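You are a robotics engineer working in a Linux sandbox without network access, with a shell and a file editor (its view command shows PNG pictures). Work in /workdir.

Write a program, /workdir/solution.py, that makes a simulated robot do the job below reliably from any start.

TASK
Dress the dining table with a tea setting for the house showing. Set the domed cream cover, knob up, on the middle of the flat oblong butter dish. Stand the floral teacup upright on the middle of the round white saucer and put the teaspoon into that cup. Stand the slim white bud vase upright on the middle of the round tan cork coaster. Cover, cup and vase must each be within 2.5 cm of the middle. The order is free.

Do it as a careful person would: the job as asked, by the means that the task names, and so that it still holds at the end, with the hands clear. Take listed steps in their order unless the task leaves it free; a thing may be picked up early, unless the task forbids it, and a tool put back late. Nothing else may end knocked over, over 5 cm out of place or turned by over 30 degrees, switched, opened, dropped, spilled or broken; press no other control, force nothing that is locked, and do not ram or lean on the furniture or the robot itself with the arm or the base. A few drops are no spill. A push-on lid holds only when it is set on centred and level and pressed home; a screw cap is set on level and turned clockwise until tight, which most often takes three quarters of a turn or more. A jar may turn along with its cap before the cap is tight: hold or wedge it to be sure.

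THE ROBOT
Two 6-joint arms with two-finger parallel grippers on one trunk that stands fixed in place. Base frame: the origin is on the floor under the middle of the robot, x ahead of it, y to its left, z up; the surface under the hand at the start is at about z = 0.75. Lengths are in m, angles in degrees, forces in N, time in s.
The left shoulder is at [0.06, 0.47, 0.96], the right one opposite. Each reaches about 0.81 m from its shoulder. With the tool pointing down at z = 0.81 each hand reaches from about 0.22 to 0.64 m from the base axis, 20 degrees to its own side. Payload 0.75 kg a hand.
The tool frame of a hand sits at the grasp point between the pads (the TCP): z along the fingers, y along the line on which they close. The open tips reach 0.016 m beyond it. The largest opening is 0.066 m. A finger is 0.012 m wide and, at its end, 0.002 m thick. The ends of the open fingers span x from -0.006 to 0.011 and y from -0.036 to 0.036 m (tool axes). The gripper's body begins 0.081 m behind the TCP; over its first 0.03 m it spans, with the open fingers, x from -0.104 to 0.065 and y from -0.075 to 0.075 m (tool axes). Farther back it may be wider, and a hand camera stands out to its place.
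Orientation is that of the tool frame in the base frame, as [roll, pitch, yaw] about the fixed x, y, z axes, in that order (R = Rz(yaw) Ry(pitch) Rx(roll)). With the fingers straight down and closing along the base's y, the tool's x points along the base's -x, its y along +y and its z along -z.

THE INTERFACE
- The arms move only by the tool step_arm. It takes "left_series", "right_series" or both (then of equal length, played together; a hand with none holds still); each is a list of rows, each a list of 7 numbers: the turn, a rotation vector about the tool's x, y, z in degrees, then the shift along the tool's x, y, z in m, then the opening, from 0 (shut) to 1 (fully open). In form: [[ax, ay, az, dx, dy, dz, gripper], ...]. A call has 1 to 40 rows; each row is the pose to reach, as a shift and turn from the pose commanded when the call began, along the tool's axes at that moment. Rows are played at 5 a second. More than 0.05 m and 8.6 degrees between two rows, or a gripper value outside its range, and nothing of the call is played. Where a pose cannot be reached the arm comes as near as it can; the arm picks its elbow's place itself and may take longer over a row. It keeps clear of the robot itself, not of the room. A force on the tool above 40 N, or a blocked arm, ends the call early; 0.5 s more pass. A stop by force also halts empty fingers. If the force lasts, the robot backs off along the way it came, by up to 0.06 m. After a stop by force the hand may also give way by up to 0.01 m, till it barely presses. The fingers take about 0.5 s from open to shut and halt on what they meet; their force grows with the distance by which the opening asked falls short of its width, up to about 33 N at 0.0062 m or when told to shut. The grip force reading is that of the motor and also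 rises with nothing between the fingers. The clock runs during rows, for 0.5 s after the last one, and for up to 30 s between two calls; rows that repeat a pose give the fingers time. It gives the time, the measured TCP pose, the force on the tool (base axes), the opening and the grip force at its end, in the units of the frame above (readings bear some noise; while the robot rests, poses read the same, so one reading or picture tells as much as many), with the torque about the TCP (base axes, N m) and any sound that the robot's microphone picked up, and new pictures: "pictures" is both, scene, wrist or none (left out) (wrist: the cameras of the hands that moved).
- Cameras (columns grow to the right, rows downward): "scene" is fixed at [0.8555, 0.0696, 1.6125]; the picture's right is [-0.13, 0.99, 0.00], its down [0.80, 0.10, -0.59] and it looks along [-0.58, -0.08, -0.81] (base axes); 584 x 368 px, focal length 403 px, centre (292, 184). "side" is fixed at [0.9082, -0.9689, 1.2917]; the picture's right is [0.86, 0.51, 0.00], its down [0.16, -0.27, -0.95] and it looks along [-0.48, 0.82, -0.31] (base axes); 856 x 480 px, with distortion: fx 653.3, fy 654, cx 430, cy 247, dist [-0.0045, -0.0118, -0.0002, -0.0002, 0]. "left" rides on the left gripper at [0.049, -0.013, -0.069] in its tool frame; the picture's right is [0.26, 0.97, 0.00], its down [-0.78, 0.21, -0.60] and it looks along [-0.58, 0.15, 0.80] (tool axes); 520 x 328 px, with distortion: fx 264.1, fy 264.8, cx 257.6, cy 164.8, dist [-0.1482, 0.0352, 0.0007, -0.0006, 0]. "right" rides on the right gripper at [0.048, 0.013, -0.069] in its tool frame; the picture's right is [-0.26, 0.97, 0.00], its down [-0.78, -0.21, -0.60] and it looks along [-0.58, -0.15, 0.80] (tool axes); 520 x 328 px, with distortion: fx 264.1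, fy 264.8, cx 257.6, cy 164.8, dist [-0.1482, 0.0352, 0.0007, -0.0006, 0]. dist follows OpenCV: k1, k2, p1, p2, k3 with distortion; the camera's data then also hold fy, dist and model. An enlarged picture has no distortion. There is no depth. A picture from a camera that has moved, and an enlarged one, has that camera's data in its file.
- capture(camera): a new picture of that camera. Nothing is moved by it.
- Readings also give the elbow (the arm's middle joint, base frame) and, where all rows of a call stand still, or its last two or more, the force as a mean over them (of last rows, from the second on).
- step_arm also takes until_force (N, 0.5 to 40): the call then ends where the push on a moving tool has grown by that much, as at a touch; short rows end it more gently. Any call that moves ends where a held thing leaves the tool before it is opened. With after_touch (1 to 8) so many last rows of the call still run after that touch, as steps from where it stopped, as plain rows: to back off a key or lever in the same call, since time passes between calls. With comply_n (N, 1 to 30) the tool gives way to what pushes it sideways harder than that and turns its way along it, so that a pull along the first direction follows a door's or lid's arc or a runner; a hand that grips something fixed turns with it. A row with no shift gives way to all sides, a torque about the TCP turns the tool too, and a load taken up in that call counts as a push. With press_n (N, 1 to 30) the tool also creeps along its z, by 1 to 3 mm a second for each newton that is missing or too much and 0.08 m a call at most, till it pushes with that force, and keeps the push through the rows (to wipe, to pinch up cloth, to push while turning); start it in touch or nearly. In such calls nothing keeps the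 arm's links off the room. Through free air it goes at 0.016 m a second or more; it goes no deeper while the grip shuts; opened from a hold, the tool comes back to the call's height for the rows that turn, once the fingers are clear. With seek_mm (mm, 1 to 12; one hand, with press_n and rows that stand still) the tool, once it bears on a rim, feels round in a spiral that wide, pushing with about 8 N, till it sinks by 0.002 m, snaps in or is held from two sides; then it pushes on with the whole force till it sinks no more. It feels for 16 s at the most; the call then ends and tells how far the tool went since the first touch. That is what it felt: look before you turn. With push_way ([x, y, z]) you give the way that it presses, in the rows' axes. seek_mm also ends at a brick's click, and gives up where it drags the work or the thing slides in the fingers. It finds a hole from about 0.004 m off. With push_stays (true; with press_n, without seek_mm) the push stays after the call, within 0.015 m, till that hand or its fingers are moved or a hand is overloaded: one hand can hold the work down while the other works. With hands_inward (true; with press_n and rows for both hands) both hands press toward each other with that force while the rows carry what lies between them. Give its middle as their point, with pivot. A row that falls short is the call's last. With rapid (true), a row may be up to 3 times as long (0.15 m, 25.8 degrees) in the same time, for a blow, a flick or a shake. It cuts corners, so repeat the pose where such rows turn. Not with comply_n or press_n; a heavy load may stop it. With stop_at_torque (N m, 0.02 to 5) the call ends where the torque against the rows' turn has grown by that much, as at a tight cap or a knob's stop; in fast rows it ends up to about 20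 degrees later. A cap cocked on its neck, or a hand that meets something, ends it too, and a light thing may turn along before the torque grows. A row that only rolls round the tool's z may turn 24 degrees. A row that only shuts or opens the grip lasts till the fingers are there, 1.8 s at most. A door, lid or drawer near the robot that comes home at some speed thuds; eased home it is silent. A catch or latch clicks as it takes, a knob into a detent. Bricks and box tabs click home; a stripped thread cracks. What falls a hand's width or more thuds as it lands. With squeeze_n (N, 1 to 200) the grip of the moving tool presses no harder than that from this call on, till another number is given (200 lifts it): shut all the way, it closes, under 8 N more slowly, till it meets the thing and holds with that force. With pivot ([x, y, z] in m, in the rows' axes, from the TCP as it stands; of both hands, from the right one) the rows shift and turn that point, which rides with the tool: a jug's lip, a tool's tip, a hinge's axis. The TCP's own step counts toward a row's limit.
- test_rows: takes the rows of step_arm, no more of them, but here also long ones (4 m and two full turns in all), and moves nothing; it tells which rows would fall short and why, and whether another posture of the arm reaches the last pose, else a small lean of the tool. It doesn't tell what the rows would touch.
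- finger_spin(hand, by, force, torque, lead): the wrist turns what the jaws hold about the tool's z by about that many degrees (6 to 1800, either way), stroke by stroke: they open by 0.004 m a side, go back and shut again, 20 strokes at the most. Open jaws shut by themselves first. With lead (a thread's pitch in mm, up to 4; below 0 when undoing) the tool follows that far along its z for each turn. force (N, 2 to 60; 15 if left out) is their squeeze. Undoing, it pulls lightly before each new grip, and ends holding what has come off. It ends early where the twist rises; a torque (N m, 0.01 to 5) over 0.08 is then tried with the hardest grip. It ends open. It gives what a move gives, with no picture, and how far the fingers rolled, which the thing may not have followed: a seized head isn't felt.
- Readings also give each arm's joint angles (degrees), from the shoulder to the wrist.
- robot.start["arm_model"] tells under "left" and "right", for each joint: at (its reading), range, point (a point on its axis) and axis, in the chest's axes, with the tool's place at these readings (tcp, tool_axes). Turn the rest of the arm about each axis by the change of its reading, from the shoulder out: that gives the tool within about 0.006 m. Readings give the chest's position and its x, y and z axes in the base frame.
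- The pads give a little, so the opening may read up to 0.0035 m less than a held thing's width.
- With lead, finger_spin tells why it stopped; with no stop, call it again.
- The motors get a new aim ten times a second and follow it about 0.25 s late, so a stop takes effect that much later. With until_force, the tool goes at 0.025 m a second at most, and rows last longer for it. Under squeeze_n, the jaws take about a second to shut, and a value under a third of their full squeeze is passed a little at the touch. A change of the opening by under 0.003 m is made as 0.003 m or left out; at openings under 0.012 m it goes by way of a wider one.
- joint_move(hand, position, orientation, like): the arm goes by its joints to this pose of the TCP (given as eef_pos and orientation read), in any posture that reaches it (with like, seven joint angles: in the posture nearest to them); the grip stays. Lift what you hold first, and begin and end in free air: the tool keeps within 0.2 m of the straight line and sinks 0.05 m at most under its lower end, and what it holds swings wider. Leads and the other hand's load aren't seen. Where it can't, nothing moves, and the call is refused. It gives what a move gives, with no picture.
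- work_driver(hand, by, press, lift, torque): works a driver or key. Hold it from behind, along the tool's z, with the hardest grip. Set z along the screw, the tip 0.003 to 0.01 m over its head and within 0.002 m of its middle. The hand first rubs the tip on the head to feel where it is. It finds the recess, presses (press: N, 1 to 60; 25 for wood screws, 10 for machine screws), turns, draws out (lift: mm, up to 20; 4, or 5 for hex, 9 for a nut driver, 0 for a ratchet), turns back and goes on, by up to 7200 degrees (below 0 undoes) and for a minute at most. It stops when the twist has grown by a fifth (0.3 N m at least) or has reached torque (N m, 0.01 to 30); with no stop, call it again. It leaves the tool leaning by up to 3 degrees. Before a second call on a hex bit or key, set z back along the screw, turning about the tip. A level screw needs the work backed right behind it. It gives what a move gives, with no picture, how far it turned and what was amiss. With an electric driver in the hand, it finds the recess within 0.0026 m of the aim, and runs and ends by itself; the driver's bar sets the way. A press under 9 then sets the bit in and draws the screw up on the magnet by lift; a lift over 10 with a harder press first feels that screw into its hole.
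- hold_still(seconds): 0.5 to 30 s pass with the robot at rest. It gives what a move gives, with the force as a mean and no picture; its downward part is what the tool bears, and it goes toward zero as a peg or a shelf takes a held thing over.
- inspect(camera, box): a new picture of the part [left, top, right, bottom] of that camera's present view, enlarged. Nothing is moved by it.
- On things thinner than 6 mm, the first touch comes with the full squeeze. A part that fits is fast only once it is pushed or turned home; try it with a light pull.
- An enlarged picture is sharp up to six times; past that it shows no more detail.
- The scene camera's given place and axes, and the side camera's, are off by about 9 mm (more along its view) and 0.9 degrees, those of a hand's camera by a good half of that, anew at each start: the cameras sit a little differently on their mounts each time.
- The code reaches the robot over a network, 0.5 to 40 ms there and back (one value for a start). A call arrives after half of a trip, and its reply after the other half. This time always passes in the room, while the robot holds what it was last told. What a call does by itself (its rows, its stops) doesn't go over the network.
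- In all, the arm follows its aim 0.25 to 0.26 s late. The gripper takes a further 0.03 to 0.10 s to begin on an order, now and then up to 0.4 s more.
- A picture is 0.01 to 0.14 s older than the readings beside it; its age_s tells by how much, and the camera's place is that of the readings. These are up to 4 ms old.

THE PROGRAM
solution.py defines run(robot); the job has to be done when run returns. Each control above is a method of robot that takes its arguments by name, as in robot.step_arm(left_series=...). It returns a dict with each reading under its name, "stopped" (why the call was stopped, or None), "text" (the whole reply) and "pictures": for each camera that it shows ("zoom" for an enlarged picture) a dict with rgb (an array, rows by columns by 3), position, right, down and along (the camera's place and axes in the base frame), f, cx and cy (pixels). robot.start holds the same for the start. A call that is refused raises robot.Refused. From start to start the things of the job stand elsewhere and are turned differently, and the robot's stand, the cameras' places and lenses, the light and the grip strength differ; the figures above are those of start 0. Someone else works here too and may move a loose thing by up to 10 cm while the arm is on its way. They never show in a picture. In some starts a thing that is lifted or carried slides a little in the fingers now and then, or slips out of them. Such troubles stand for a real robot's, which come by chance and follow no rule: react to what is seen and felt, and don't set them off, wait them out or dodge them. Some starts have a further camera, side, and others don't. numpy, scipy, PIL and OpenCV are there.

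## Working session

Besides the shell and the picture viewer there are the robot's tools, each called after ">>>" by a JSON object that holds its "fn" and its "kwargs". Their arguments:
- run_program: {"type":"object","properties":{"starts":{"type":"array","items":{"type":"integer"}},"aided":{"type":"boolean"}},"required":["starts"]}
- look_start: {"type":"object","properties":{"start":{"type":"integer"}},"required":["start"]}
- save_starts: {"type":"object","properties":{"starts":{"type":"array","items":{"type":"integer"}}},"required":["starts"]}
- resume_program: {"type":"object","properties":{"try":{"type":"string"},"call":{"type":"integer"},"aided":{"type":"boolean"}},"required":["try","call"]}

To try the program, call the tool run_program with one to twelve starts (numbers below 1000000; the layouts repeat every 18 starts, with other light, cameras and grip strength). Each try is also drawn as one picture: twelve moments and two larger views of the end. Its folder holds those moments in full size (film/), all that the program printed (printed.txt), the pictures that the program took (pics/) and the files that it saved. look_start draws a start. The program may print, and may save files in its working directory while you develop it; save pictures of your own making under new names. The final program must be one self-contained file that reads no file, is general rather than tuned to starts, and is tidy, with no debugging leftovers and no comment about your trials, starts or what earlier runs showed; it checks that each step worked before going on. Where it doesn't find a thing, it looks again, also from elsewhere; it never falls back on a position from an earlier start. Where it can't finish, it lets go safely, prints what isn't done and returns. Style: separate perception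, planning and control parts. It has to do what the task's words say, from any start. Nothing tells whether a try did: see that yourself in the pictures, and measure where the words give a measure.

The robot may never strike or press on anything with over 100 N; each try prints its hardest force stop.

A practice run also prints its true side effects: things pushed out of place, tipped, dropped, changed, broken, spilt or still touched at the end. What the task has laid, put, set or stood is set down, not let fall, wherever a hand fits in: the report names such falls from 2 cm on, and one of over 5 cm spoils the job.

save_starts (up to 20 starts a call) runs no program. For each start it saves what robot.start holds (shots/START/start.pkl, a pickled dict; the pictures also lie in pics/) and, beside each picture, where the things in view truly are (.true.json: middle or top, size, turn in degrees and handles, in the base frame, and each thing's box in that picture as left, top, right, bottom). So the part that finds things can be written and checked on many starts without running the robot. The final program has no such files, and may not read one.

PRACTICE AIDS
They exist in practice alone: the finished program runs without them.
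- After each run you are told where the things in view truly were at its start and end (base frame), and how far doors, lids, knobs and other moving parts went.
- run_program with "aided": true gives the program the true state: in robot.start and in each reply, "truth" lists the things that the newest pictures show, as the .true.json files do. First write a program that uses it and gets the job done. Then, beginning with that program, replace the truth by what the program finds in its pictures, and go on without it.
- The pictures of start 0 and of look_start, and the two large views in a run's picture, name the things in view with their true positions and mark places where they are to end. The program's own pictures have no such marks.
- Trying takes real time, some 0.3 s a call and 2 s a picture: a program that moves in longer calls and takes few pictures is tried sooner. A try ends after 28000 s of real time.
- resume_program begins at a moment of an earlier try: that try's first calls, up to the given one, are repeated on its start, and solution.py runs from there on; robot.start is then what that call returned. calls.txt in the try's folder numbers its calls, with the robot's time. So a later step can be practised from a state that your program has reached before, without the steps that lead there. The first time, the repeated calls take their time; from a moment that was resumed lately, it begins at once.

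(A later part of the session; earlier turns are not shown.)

View /tmp/a.png

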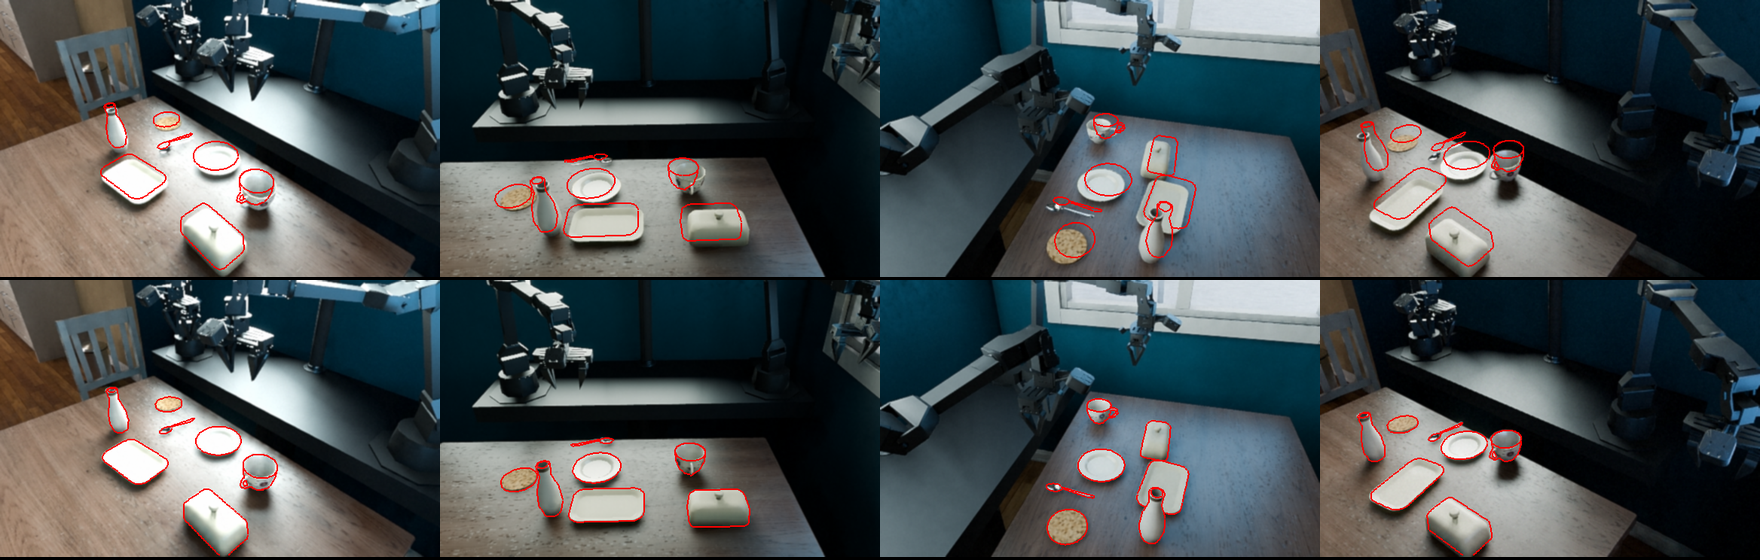

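```bash
cd /workdir && ls -la . src dev runs && cat src/00_head.py src/10_shapes.py
```

```text
.:
total 60
drwxr-xr-x  8 agent agent  4096 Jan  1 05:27 .
drwxr-xr-x 22 root  root   4096 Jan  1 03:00 ..
drwxr-xr-x  2 agent agent  4096 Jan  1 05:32 dev
drwxr-xr-x  2 agent agent  4096 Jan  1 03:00 pics
drwxr-xr-x 11 agent agent  4096 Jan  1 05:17 runs
drwxr-xr-x 22 agent agent  4096 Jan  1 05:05 shots
-rw-r--r--  1 agent agent 23954 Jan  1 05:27 solution.py
drwxr-xr-x  2 agent agent  4096 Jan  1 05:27 src
drwxr-xr-x  3 agent agent  4096 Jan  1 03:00 start0

dev:
total 184
drwxr-xr-x 2 agent agent  4096 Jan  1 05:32 .
drwxr-xr-x 8 agent agent  4096 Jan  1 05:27 ..
-rw-r--r-- 1 agent agent   323 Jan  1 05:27 build.py
-rw-r--r-- 1 agent agent  5319 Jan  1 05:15 core.py
-rw-r--r-- 1 agent agent  1787 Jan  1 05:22 errmodel.py
-rw-r--r-- 1 agent agent  6861 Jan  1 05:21 finger.pkl
-rw-r--r-- 1 agent agent  4619 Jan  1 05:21 fitfinger.py
-rw-r--r-- 1 agent agent  5888 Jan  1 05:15 fitshape.py
-rw-r--r-- 1 agent agent  5846 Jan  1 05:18 fitshape2.py
-rw-r--r-- 1 agent agent 69355 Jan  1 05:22 handerr.pkl
-rw-r--r-- 1 agent agent  2716 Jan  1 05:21 handerr.py
-rw-r--r-- 1 agent agent  2392 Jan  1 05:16 par0.pkl
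-rw-r--r-- 1 agent agent 10021 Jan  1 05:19 par1.pkl
-rw-r--r-- 1 agent agent  1738 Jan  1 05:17 rect.py
-rw-r--r-- 1 agent agent 23954 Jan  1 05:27 sol.py
-rw-r--r-- 1 agent agent   872 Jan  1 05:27 t_search.py
-rw-r--r-- 1 agent agent   897 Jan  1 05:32 t_tone.py
-rw-r--r-- 1 agent agent  1797 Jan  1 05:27 util.py

runs:
total 44
drwxr-xr-x 11 agent agent 4096 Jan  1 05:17 .
drwxr-xr-x  8 agent agent 4096 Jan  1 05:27 ..
drwxr-xr-x  4 agent agent 4096 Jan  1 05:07 002_start0
drwxr-xr-x  4 agent agent 4096 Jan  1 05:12 003_start0
drwxr-xr-x  4 agent agent 4096 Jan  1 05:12 003_start18
drwxr-xr-x  4 agent agent 4096 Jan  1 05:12 003_start36
drwxr-xr-x  4 agent agent 4096 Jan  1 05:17 004_start11
drwxr-xr-x  4 agent agent 4096 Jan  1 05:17 004_start12
drwxr-xr-x  4 agent agent 4096 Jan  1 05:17 004_start3
drwxr-xr-x  4 agent agent 4096 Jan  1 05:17 004_start4
drwxr-xr-x  4 agent agent 4096 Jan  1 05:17 004_start9

src:
total 36
drwxr-xr-x 2 agent agent  4096 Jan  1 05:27 .
drwxr-xr-x 8 agent agent  4096 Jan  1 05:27 ..
-rw-r--r-- 1 agent agent  2745 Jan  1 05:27 00_head.py
-rw-r--r-- 1 agent agent  6862 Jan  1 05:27 10_shapes.py
-rw-r--r-- 1 agent agent 14343 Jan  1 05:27 20_perception.py
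"""Lay a tea setting: cover on the butter dish, cup on the saucer, spoon in the cup, vase on the coaster.

Perception  fits the outlines of simple solid models to the edges in the pictures. The same fit
            gives the poses of the things, of the fixed cameras and of the hands, whose readings
            are some degrees off.
Planning    chooses hand, grasp and path from the arms' kinematics and the room that is free, with
            a stop on the table where no single hand reaches both ends.
Control     steers the soft arms by their readings, corrected by what the hand cameras see.
The task    looks before each step, checks it afterwards and repeats what did not work.
"""
import itertools

import cv2
import numpy as np
from scipy.spatial import ConvexHull
from scipy.spatial.transform import Rotation

TABLE_Z = 0.75
HANDS = ("left", "right")
UP = np.array([0.0, 0.0, 1.0])


# ======================================================================================
# Geometry
# ======================================================================================

def frame(position=(0, 0, 0), rotation=None):
    pose = np.eye(4)
    pose[:3, 3] = position
    if rotation is not None:
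        pose[:3, :3] = rotation
    return pose


def turn(axes, degrees):
    """Rotation matrix of turns about the fixed axes, in the order given."""
    return Rotation.from_euler(axes, degrees, degrees=True).as_matrix()


def standing(x, y, yaw=0.0, z=TABLE_Z):
    return frame((x, y, z), turn("z", yaw))


def inverse(pose):
    return frame(-pose[:3, :3].T @ pose[:3, 3], pose[:3, :3].T)


def carry(pose, points):
    return np.asarray(points) @ pose[:3, :3].T + pose[:3, 3]


def shifted(pose, shift):
    return frame(pose[:3, 3] + shift, pose[:3, :3])


def nudged(pose, twist):
    """The pose after a shift and a turn about its own origin, both in base axes."""
    return frame(pose[:3, 3] + twist[:3], cv2.Rodrigues(np.asarray(twist[3:], float))[0] @ pose[:3, :3])


def difference(pose, origin):
    """The twist for which nudged(origin, twist) is the pose."""
    rotvec = Rotation.from_matrix(pose[:3, :3] @ origin[:3, :3].T).as_rotvec()
    return np.concatenate([pose[:3, 3] - origin[:3, 3], rotvec])


def yaw_of(pose):
    return np.degrees(np.arctan2(pose[1, 0], pose[0, 0]))


def tilt_of(pose):
    return np.degrees(np.arccos(np.clip(pose[2, 2], -1, 1)))


def wrapped(angle, period=360.0):
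    return (angle + period / 2) % period - period / 2


def length(vectors):
    return np.linalg.norm(vectors, axis=-1)


def spread(shift, degrees):
    """Standard deviations of a twist; each part is one number or one for each axis."""
    return np.concatenate([np.ones(3) * shift, np.ones(3) * np.radians(degrees)])
def grid(*ranges):
    return np.array(list(itertools.product(*ranges)), float)


def around(reach, step):
    """Evenly spaced numbers from -reach to reach, with zero among them."""
    count = int(round(reach / step))
    return np.arange(-count, count + 1) * step


# ======================================================================================
# Models of the things and of the robot (sizes in mm)
# ======================================================================================

class Solid:
    """The convex hull of some points."""

    def __init__(self, millimetres):
        hull = ConvexHull(np.asarray(millimetres, float) / 1000)
        self.corners = hull.points[hull.vertices]
        self.planes = np.unique(hull.equations.round(5), axis=0)
        self.centre = (self.corners.min(0) + self.corners.max(0)) / 2
        self.radius = length(self.corners - self.centre).max()
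        self.edges = hull.points[hull.simplices[:, [0, 1, 1, 2, 2, 0]].reshape(-1, 2)]

    def gap(self, points, limit=0.05):
        """The least distance to the points, up to the limit; negative if one is inside."""
        near = points[length(points - self.centre) < self.radius + limit]
        if not len(near):
            return limit
        return min(limit, (near @ self.planes[:, :3].T + self.planes[:, 3]).max(1).min())

    def hides(self, eye, points, margin):
        """For each point, whether the solid, grown by the margin, lies between it and the eye."""
        rays, hidden = points - eye, np.zeros(len(points), bool)
        near = length(np.cross(rays, self.centre - eye)) < (self.radius + margin) * length(rays)
        if near.any():
            outside = self.planes[:, :3] @ eye + self.planes[:, 3] - margin
            slope = rays[near] @ self.planes[:, :3].T
            crossing = -outside / np.where(abs(slope) < 1e-9, 1e-9, slope)
            enter = np.where(slope < 0, crossing, 0).max(1)
            hidden[near] = enter < np.where(slope < 0, 1, np.minimum(crossing, 1)).min(1)
        return hidden


def ring(z, half_x, half_y=None, corner=None):
    """A circle, or a rectangle with round corners, at height z."""
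    half_y = half_x if half_y is None else half_y
    corner = half_y if corner is None else corner
    arcs = []
    for quarter, signs in enumerate([(1, 1), (-1, 1), (-1, -1), (1, -1)]):
        angles = np.radians(90 * quarter + np.linspace(0, 90, 9))
        middle = np.multiply(signs, (half_x - corner, half_y - corner))
        arcs.append(middle + corner * np.c_[np.cos(angles), np.sin(angles)])
    return np.c_[np.vstack(arcs), np.full(36, z)]


def loft(*rings):
    return Solid(np.vstack([ring(*sizes) for sizes in rings]))


def chain(sections):
    """The solids between each cross-section and the next."""
    return [Solid(np.vstack(pair)) for pair in zip(sections, sections[1:])]


def box(xs, ys, zs):
    return Solid(grid(xs, ys, zs))


class Shape:
    """Convex solids that make up a thing; its origin is the middle of its foot.

    rims:   rings that show as edges from above, though they are not on the silhouette.
    period: the turn about z after which it looks the same; 0 if it is round.
    tone:   "white", "tan" or "dark or shiny".
    """

    def __init__(self, solids, rims=(), period=360, tone="white"):
        self.solids, self.period, self.tone = solids, period, tone
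        self.rims = [points / 1000 for points in rims]
        self.corners = np.vstack([solid.corners for solid in solids])
        self.height = self.corners[:, 2].max()
        self.radius = length(self.corners[:, :2]).max()
        self.flat = self.height < 0.02
        edges = np.vstack([solid.edges for solid in solids])
        points = np.vstack([edges[:, 0] + t * (edges[:, 1] - edges[:, 0]) for t in np.linspace(0, 1, 20)])
        self.skin = points[np.unique(np.round(points / 0.007), axis=0, return_index=True)[1]]


def cup_shape():
    ball = grid(*[(-1, 0, 1)] * 3)
    ball *= 3.4 / np.maximum(length(ball), 1)[:, None]
    handle = [(42, 55), (57.6, 58.3), (65.3, 53.7), (68, 41.6), (53.4, 25), (36, 19.7)]
    body = [loft((0, 23.2), (7, 23.2)), loft((7, 23.2), (15, 34.6), (38.3, 42.2), (66, 44.3))]
    return Shape(body + chain([ball + (x, 0, z) for x, z in handle]), [ring(66, 44.3)])


def spoon_shape():
    """The bowl is at +x."""
    stem = [(-70, 1.8, 1.8), (-66, 3.7, 1.3), (-50, 4.2, 0.7), (-20, 2.6, 6.1), (18, 1.6, 12.5), (26, 2.4, 11.5)]
    sections = [grid([x], (-half, half), (z - 1.1, z + 1.1)) for x, half, z in stem]
    cos, sin = np.cos(np.radians(np.arange(0, 360, 15))), np.sin(np.radians(np.arange(0, 360, 15)))
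    bowl = [np.c_[47 + 23 * size * cos, 13.9 * size * sin * (1 - 0.07 * cos), np.full(24, z)]
            for size, z in ((1, 9.5), (0.7, 3.8), (0.3, 0))]
    return Shape(chain(sections) + [Solid(np.vstack(bowl))], tone="dark or shiny")


SHAPES = {
    "dish": Shape([loft((13, 94.7, 59, 30.5), (15, 94.7, 59, 30.5))], period=180),
    "saucer": Shape([loft((12.3, 71.4), (15.6, 69))], period=0),
    "coaster": Shape([loft((0, 49.6), (5, 49.6), (6, 47.7))], period=0, tone="tan"),
    "cover": Shape([loft((0, 75, 43, 17), (39.5, 72.8, 40.6, 17), (52.5, 63.7, 33, 13)),
                    loft((52, 6), (62, 5.5)),
                    loft((62, 5.5), (66, 11.5), (72, 10.5), (74.5, 6))], period=180),
    "vase": Shape([loft((0, 22.3), (30, 30), (70, 27), (115, 13.6)),
                   loft((115, 13.6), (149, 16.5), (150, 15.5))], [ring(150, 12.8)], period=0),
    "cup": cup_shape(),
    "spoon": spoon_shape(),
}

FULL_OPENING = 0.066
PAD_X = 0.003            # the middle of the pads, along the tool's x
TIP_Z = 0.016            # the ends of the fingers, along the tool's z
FINGER_TIP = Shape(chain([grid((-1.9, 7.9), (0, 2.3), [16]), grid((-20, 18), (5, 23.8), [-34])]),
                   tone="dark or shiny")
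FINGER = FINGER_TIP.solids + chain([grid((-20, 18), (5, 23.8), [-34]), grid((-31, 29), (5, 31), [-54]),
                                    grid((-22, 22), (0, 31), [-81])])
HAND_BODY = [box((-32, 32), (-75, 75), (-81, -114)),
             box((-36, 30), (-27, 27), (-114, -215)),
             box((-112, -36), (-24, 24), (-98, -158))]
HAND_CAMERA = box((32, 66), (-27, 27), (-64, -100))
ARM_LINK = box((-20, 325), (-35, 35), (-35, 35))


def finger_poses(opening):
    """The two fingers in the tool frame."""
    return [frame((0, side * opening / 2, 0), np.diag([1.0, side, 1.0])) for side in (1, -1)]


def fingers(tool, opening):
    """The fingers as bodies, which are pairs of a solid and its pose."""
    return [(solid, tool @ pose) for pose in finger_poses(opening) for solid in FINGER]


def gripper(tool, opening):
    return fingers(tool, opening) + [(solid, tool) for solid in HAND_BODY + [HAND_CAMERA]]


def bodies_of(name, pose):
    return [(solid, pose) for solid in SHAPES[name].solids]
```

```bash
cd /workdir && cat src/20_perception.py && cat dev/util.py dev/t_search.py dev/build.py
```

```text
# ======================================================================================
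# Perception: outlines against edges
# ======================================================================================

EDGE_NOISE = 2.0         # pixels; large, since neighbouring points of an outline err alike
FIRM = spread(1e-5, 1e-3)
LOOSE_ON_TABLE = spread((0.02, 0.02, 1e-4), (0.01, 0.01, 20))


class Belief:
    """A pose with a Gaussian prior on its twist. A fit changes pose and covariance."""

    def __init__(self, pose, doubt):
        self.pose = self.prior = pose
        self.covariance = np.diag(doubt ** 2) if doubt.ndim == 1 else doubt
        self.weight = np.linalg.inv(self.covariance)


def camera_pose(picture):
    axes = np.c_[picture["right"], picture["down"], picture["along"]]
    return frame(picture["position"], Rotation.from_matrix(axes).as_matrix())


class View:
    """A picture without distortion, with its camera at carrier.pose @ mount.

    screens are the bodies of the robot that may stand in front of the things.
    """

    def __init__(self, picture, carrier, mount=np.eye(4), screens=(), margin=0.0):
        self.carrier, self.mount, self.screens, self.margin = carrier, mount, screens, margin
        self.focal, self.centre = picture["f"], np.array([picture["cx"], picture["cy"]]) - 0.5
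        rgb = picture["rgb"]
        valid = np.ones(rgb.shape[:2], np.uint8)
        if picture.get("dist") is not None:
            border = np.array([40, 20])
            lens = self._matrix(picture.get("fy", self.focal))
            self.centre = self.centre + border
            size = tuple(int(n) for n in np.array(rgb.shape[1::-1]) + 2 * border)
            maps = cv2.initUndistortRectifyMap(lens, np.asarray(picture["dist"], float), None,
                                               self._matrix(self.focal), size, cv2.CV_32FC1)
            valid = cv2.remap(valid, *maps, cv2.INTER_NEAREST)
            rgb = cv2.remap(rgb, *maps, cv2.INTER_CUBIC, borderMode=cv2.BORDER_REPLICATE)
        self.valid = cv2.erode(valid, np.ones((7, 7), np.uint8), borderValue=0)
        self.image = cv2.GaussianBlur(rgb.astype(np.float32), (0, 0), 0.8)
        self._directions = {}

    def _matrix(self, focal_y):
        return np.array([[self.focal, 0, self.centre[0]], [0, focal_y, self.centre[1]], [0, 0, 1]])

    @property
    def pose(self):
        return self.carrier.pose @ self.mount

    def project(self, local):
        """Pixels of points that are given in the camera's frame."""
        return self.centre.astype(local.dtype) + self.focal * local[..., :2] / np.maximum(local[..., 2:], 0.005)

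    def pixels(self, points):
        return self.project(carry(inverse(self.pose), points))

    def pixel_size(self, point):
        return max(carry(inverse(self.pose), point)[2], 0.05) / self.focal

    def shows(self, points, others=()):
        """For each point, whether it is in the picture and neither the robot nor other bodies hide it."""
        seen = sample(self.valid, self.pixels(points)[None], cv2.INTER_NEAREST)[0] > 0
        eye = self.pose[:3, 3]
        for bodies, margin in ((self.screens, self.margin), (others, 0.002)):
            for solid, pose in bodies:
                if seen.any():
                    back = np.linalg.inv(pose)
                    seen[seen] = ~solid.hides(carry(back, eye), carry(back, points[seen]), margin)
        return seen

    def directions(self, blur):
        """Per pixel: the edge's direction as a doubled angle, and the direction of growing brightness.

        Both are normalised, so that faint and strong edges count nearly alike and grain hardly at all.
        """
        if blur not in self._directions:
            dx, dy = (cv2.Sobel(self.image, cv2.CV_32F, *order, scale=1 / 8) for order in ((1, 0), (0, 1)))
            energy = (dx * dx + dy * dy).mean(2) + 2.5 ** 2
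            maps = np.dstack([(dx * dx - dy * dy).mean(2) / energy, (2 * dx * dy).mean(2) / energy,
                              dx.mean(2) / np.sqrt(energy), dy.mean(2) / np.sqrt(energy)])
            self._directions[blur] = cv2.GaussianBlur(maps * self.valid[..., None], (0, 0), blur)
        return self._directions[blur]


def sample(image, pixels, method=cv2.INTER_LINEAR):
    if not pixels.size:
        return np.zeros(pixels.shape[:2] + image.shape[2:], image.dtype)
    return cv2.remap(image, np.clip(pixels, -9, 9999).astype(np.float32), None, method)


def depth_inside(polygon, pixels):
    """How far the pixels lie inside a convex polygon."""
    sides = np.roll(polygon, -1, 0) - polygon
    inward = np.c_[-sides[:, 1], sides[:, 0]] / (length(sides)[:, None] + 1e-12)
    return (pixels @ inward.T - np.sum(polygon * inward, 1) + 1e3 * (length(sides) < 1e-6)).min(1)


class Outline:
    """Points of a shape that make edges in a view, with their outward normals in the picture."""

    def __init__(self, shape, pose, view, count=100):
        local = inverse(view.pose) @ pose
        loops = []
        for corners in [solid.corners for solid in shape.solids] + shape.rims:
            pixels = view.project(carry(local, corners))
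            order = cv2.convexHull(pixels.astype(np.float32), returnPoints=False)[:, 0]
            loops.append((corners[order], pixels[order]))
        whole = cv2.convexHull(np.vstack([polygon for _, polygon in loops]).astype(np.float32))
        self.step = max(2.0, cv2.arcLength(whole, True) / count)
        points, normals, owners = [], [], []
        for index, (corners, polygon) in enumerate(loops):
            sides = np.roll(polygon, -1, 0) - polygon
            lengths = length(sides) + 1e-9
            ends = np.cumsum(lengths)
            along = np.arange(self.step / 2, ends[-1], self.step)
            side = np.searchsorted(ends, along)
            share = 1 - (ends[side] - along) / lengths[side]
            points.append(corners[side] + share[:, None] * (np.roll(corners, -1, 0) - corners)[side])
            normals.append(np.c_[sides[side, 1], -sides[side, 0]] / lengths[side, None])
            owners.append(np.full(len(side), index))
        self.points, self.normals, owners = np.vstack(points), np.vstack(normals), np.concatenate(owners)
        on_rim = owners >= len(shape.solids)
        self.bright = ~on_rim & (shape.tone == "white")
        beside = view.project(carry(local, self.points)) + 0.5 * self.normals
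        outer = carry(local, self.points)[:, 2] > 0.02
        for index in range(len(shape.solids)):
            outer &= on_rim | (owners == index) | (depth_inside(loops[index][1], beside) < 0)
        self.total = max(1, outer.sum())
        self.keep(outer)

    def keep(self, mask):
        self.points, self.normals, self.bright = self.points[mask], self.normals[mask], self.bright[mask]
        return self

    def agreement(self, view, pixels, blur):
        """How well each row of pixels, one row for each trial pose, runs along edges."""
        x, y = self.normals.T
        doubled, brighter = 1 - 0.5 * self.bright, -0.5 * self.bright
        wanted = np.c_[doubled * (x * x - y * y), doubled * 2 * x * y, brighter * x, brighter * y]
        found = sample(view.directions(blur), pixels)
        return found.reshape(len(pixels), -1) @ wanted.astype(np.float32).ravel()

    def nearest_edges(self, view, pixels, doubt):
        """For each point, the offset along its normal to the likeliest edge, and that edge's weight."""
        offsets = around(3 * doubt + 2, 0.5)
        lines = pixels[:, None] + offsets[:, None] * self.normals[:, None]
        tangents = np.c_[-self.normals[:, 1], self.normals[:, 0]][:, None]
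        colours = sum(sample(view.image, lines + side * tangents) for side in (-1, 0, 1)) / 3
        fall = colours[:, :-2] - colours[:, 2:]
        strength = length(fall) / np.sqrt(3) * np.where(self.bright[:, None] & (fall.sum(2) < 0), 0.4, 1)
        before, here, after = strength[:, :-2], strength[:, 1:-1], strength[:, 2:]
        peak, offsets = (here > before) & (here >= after), offsets[2:-2]
        best = (peak * np.sqrt(here) * np.exp(-0.5 * (offsets / (1.5 * doubt)) ** 2)).argmax(1)
        before, here, after, peak = (a[np.arange(len(best)), best] for a in (before, here, after, peak))
        between = 0.25 * np.clip((before - after) / np.minimum(before - 2 * here + after, -1e-6), -1, 1)
        return offsets[best] + between, peak * here ** 2 / (here ** 2 + 16)


def seen_outline(view, name, poses, count=100):
    """The part of a thing's outline that the view shows, among the other things at their poses."""
    outline = Outline(SHAPES[name], poses[name], view, count)
    others = [body for other, pose in poses.items() if other != name and not SHAPES[other].flat
              for body in bodies_of(other, pose)]
    return outline.keep(view.shows(carry(poses[name], outline.points), others))


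def adjust(matches, doubts):
    """Move the beliefs till outlines lie on edges.

    matches() lists (view, belief, outline). doubts are the pixel errors expected, one for each round.
    """
    for doubt in doubts:
        pairs = [pair for pair in matches() if len(pair[2].points) > 3]
        beliefs = list(dict.fromkeys(b for view, belief, _ in pairs for b in (view.carrier, belief)))
        if not beliefs:
            return
        slots = {belief: np.arange(6) + 6 * index for index, belief in enumerate(beliefs)}
        normal, pull = np.zeros((6 * len(beliefs),) * 2), np.zeros(6 * len(beliefs))
        for belief, slot in slots.items():
            normal[np.ix_(slot, slot)] += belief.weight
            pull[slot] -= belief.weight @ difference(belief.pose, belief.prior)
        for view, belief, outline in pairs:
            points = carry(belief.pose, outline.points)
            local = carry(inverse(view.pose), points)
            offsets, weights = outline.nearest_edges(view, view.project(local), doubt)
            weights = weights / (1 + (offsets / doubt) ** 2) ** 1.5 / EDGE_NOISE ** 2
            slope = np.c_[outline.normals, -np.sum(outline.normals * local[:, :2], 1) / local[:, 2]]
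            slope = (slope * view.focal / local[:, 2:]) @ view.pose[:3, :3].T
            jacobian = np.c_[slope, np.cross(points - belief.pose[:3, 3], slope),
                             -slope, -np.cross(points - view.carrier.pose[:3, 3], slope)]
            slot = np.r_[slots[belief], slots[view.carrier]]
            normal[np.ix_(slot, slot)] += jacobian.T @ (jacobian * weights[:, None])
            pull[slot] += jacobian.T @ (weights * offsets)
        covariance = np.linalg.inv(normal)
        step = covariance @ pull
        for belief, slot in slots.items():
            belief.pose = nudged(belief.pose, step[slot])
            belief.covariance = covariance[np.ix_(slot, slot)]


def fit(views, beliefs, doubts, others=None):
    """Adjust the things that have beliefs, and the cameras; other things only hide them."""
    def matches():
        poses = {**(others or {}), **{name: belief.pose for name, belief in beliefs.items()}}
        return [(view, belief, seen_outline(view, name, poses)) for view in views for name, belief in beliefs.items()]
    adjust(matches, doubts)


def evidence(view, name, poses):
    """The share of a thing's outline that the view shows, and the share of that which lies on edges."""
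    outline = seen_outline(view, name, poses)
    if len(outline.points) < 8:
        return 0.0, 0.0
    pixels = view.pixels(carry(poses[name], outline.points))
    slack = np.clip(0.0008 / view.pixel_size(poses[name][:3, 3]), 0.7, 3.0)
    lines = pixels[:, None] + np.linspace(-slack, slack, 5)[:, None] * outline.normals[:, None]
    x, y = outline.normals.T[:, :, None]
    found = sample(view.directions(0.5), lines)
    along = (found[..., 0] * (x * x - y * y) + found[..., 1] * 2 * x * y).max(1)
    offsets, weights = outline.nearest_edges(view, pixels, 2.0 * slack)
    on_edge = np.clip(along / 0.6, 0, 1) * np.where(weights > 0, np.exp(-0.5 * (offsets / (2 * slack)) ** 2), 0)
    return len(outline.points) / outline.total, float(on_edge.mean())


def tone_fits(view, name, pose):
    """Whether the colour within the outline suits the thing: only the coaster is tan."""
    shape = SHAPES[name]
    if shape.tone == "dark or shiny":
        return True
    points = carry(pose, 0.6 * shape.skin + 0.4 * shape.skin.mean(0))
    points = points[view.shows(points)]
    if not len(points):
        return True
    red, _, blue = np.median(sample(view.image, view.pixels(points)[None])[0], 0)
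    return ((red - blue) / (red + 10) > 0.25) == (shape.tone == "tan")


def search(view, name, rest, spots, others, keep=4):
    """The best poses for a thing that lies as rest says, at any yaw near any of the spots.

    Each spot stands for a square of the table, SPOT wide.
    """
    shape = SHAPES[name]
    period = shape.period if tilt_of(rest) < 1 else 360
    yaws = np.arange(0, period, 8 if shape.radius > 0.07 and name != "cup" else 30) if period else [0]
    screens = [body for other, pose in others.items() if not SHAPES[other].flat for body in bodies_of(other, pose)]
    to_camera, trials = inverse(view.pose), []
    for x, y in spots:
        size = view.pixel_size((x, y, TABLE_Z))
        blur = 1.5 if size > 0.0012 else 3.0
        step = max(0.003, 1.5 * blur * size)
        shifts = grid(around(SPOT / 2, step), around(SPOT / 2, step), [0])
        if not view.shows(shifts[::7] + (x, y, TABLE_Z + 0.01), screens).any():
            continue
        moves = (shifts @ to_camera[:3, :3].T).astype(np.float32)
        for yaw in yaws:
            pose = standing(x, y, yaw) @ rest
            outline = Outline(shape, pose, view, 50)
            if len(outline.points):
                local = carry(to_camera @ pose, outline.points).astype(np.float32)
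                scores = outline.agreement(view, view.project(local + moves[:, None]), blur) / outline.total
                trials.append((scores.max(), shifted(pose, shifts[scores.argmax()])))
    best = []
    for _, pose in sorted(trials, key=lambda trial: -trial[0]):
        distinct = all(length(pose[:3, 3] - other[:3, 3]) > 0.02 or
                       (period and abs(wrapped(yaw_of(pose) - yaw_of(other), period)) > 25) for other in best)
        if distinct and len(best) < keep:
            best.append(pose)
    return best
SPOT = 0.12
import sys,pickle,json,time; sys.path.insert(0,'/workdir/dev')
from sol import *
from PIL import Image
NAMES={'butter dish lid':'cover','floral teacup':'cup','teaspoon':'spoon','bud vase':'vase','coaster':'coaster','gold-rimmed saucer':'saucer','butter dish':'dish'}
def truth_poses(tr):
    out={}
    for o in tr:
        if 'centre' in o and o['name'] in NAMES:
            n=NAMES[o['name']]; T=standing(*o['centre'][:2],o['yaw'],o['foot_top_z'][0])
            if n=='cup': T=T@frame((-0.0143,0,0))
            out[n]=T
    return out
def layout(s):
    out={}
    for c in('scene','side'): out.update(truth_poses(json.load(open(f'/workdir/shots/{s%18}/pics/000_{c}.true.json'))['things']))
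    return out
def shot(s): return pickle.load(open(f'/workdir/shots/{s}/start.pkl','rb'))
def draw(view,poses,scale=1,bodies=()):
    im=cv2.resize(np.clip(view.image,0,255).astype(np.uint8),None,fx=scale,fy=scale,interpolation=cv2.INTER_CUBIC)
    for solid,T in bodies:
        q=view.pixels(carry(T,solid.corners)); cv2.polylines(im,[cv2.convexHull(np.clip((q+0.5)*scale,-5000,5000).astype(np.int32))],True,(0,255,0))
    for name in poses:
        o=seen_outline(view,name,poses,150)
        for p in view.pixels(carry(poses[name],o.points)):
            x,y=np.round((p+0.5)*scale-0.5).astype(int)
            if 0<=x<im.shape[1] and 0<=y<im.shape[0]: im[y:y+2,x:x+2]=(255,0,0)
    return im
def montage(ims,cols,path,size=None):
    ims=[Image.fromarray(i) if not isinstance(i,Image.Image) else i for i in ims]
    w,h=size or (max(i.size[0] for i in ims),max(i.size[1] for i in ims))
    W=Image.new('RGB',(w*cols,h*((len(ims)+cols-1)//cols)))
    for j,i in enumerate(ims):
        if size: i=i.copy(); i.thumbnail(size,Image.LANCZOS)
        W.paste(i,(j%cols*w,j//cols*h))
    W.save(path)
from util import *
for s in range(int(sys.argv[1]),int(sys.argv[2])):
    st=shot(s); tr=layout(s); p=st['pictures']['scene']; v=View(p,Belief(camera_pose(p),FIRM))
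    spots=grid(np.arange(0.26,0.8,SPOT),np.arange(-0.48,0.55,SPOT)); t=time.time(); line=f'{s:2d}'
    for name in SHAPES:
        res=[]
        for T in search(v,name,np.eye(4),spots,{},6):
            b=Belief(T,LOOSE_ON_TABLE); fit([v],{name:b},[2,2,1.5,1,1]); sh,e=evidence(v,name,{name:b.pose})
            ok=length(b.pose[:2,3]-tr[name][:2,3])<0.03 and (SHAPES[name].period==0 or name=='cup' or abs(wrapped(yaw_of(b.pose)-yaw_of(tr[name]),SHAPES[name].period))<8)
            res.append((e*(sh>0.5)*tone_fits(v,name,b.pose),ok))
        line+=f' {name} {max([e for e,o in res if o],default=0):.2f}/{max([e for e,o in res if not o],default=0):.2f}'
    print(line,f'{time.time()-t:.0f}s',flush=True)
import glob,sys
parts=[open(f).read().strip('\n') for f in sorted(glob.glob('/workdir/src/*.py'))]
text='\n\n\n'.join(parts)+'\n'
open('/workdir/dev/sol.py','w').write(text)
if len(sys.argv)>1:
    for extra in sys.argv[1:]: text+='\n\n'+open(f'/workdir/dev/{extra}.py').read()
open('/workdir/solution.py','w').write(text)
```

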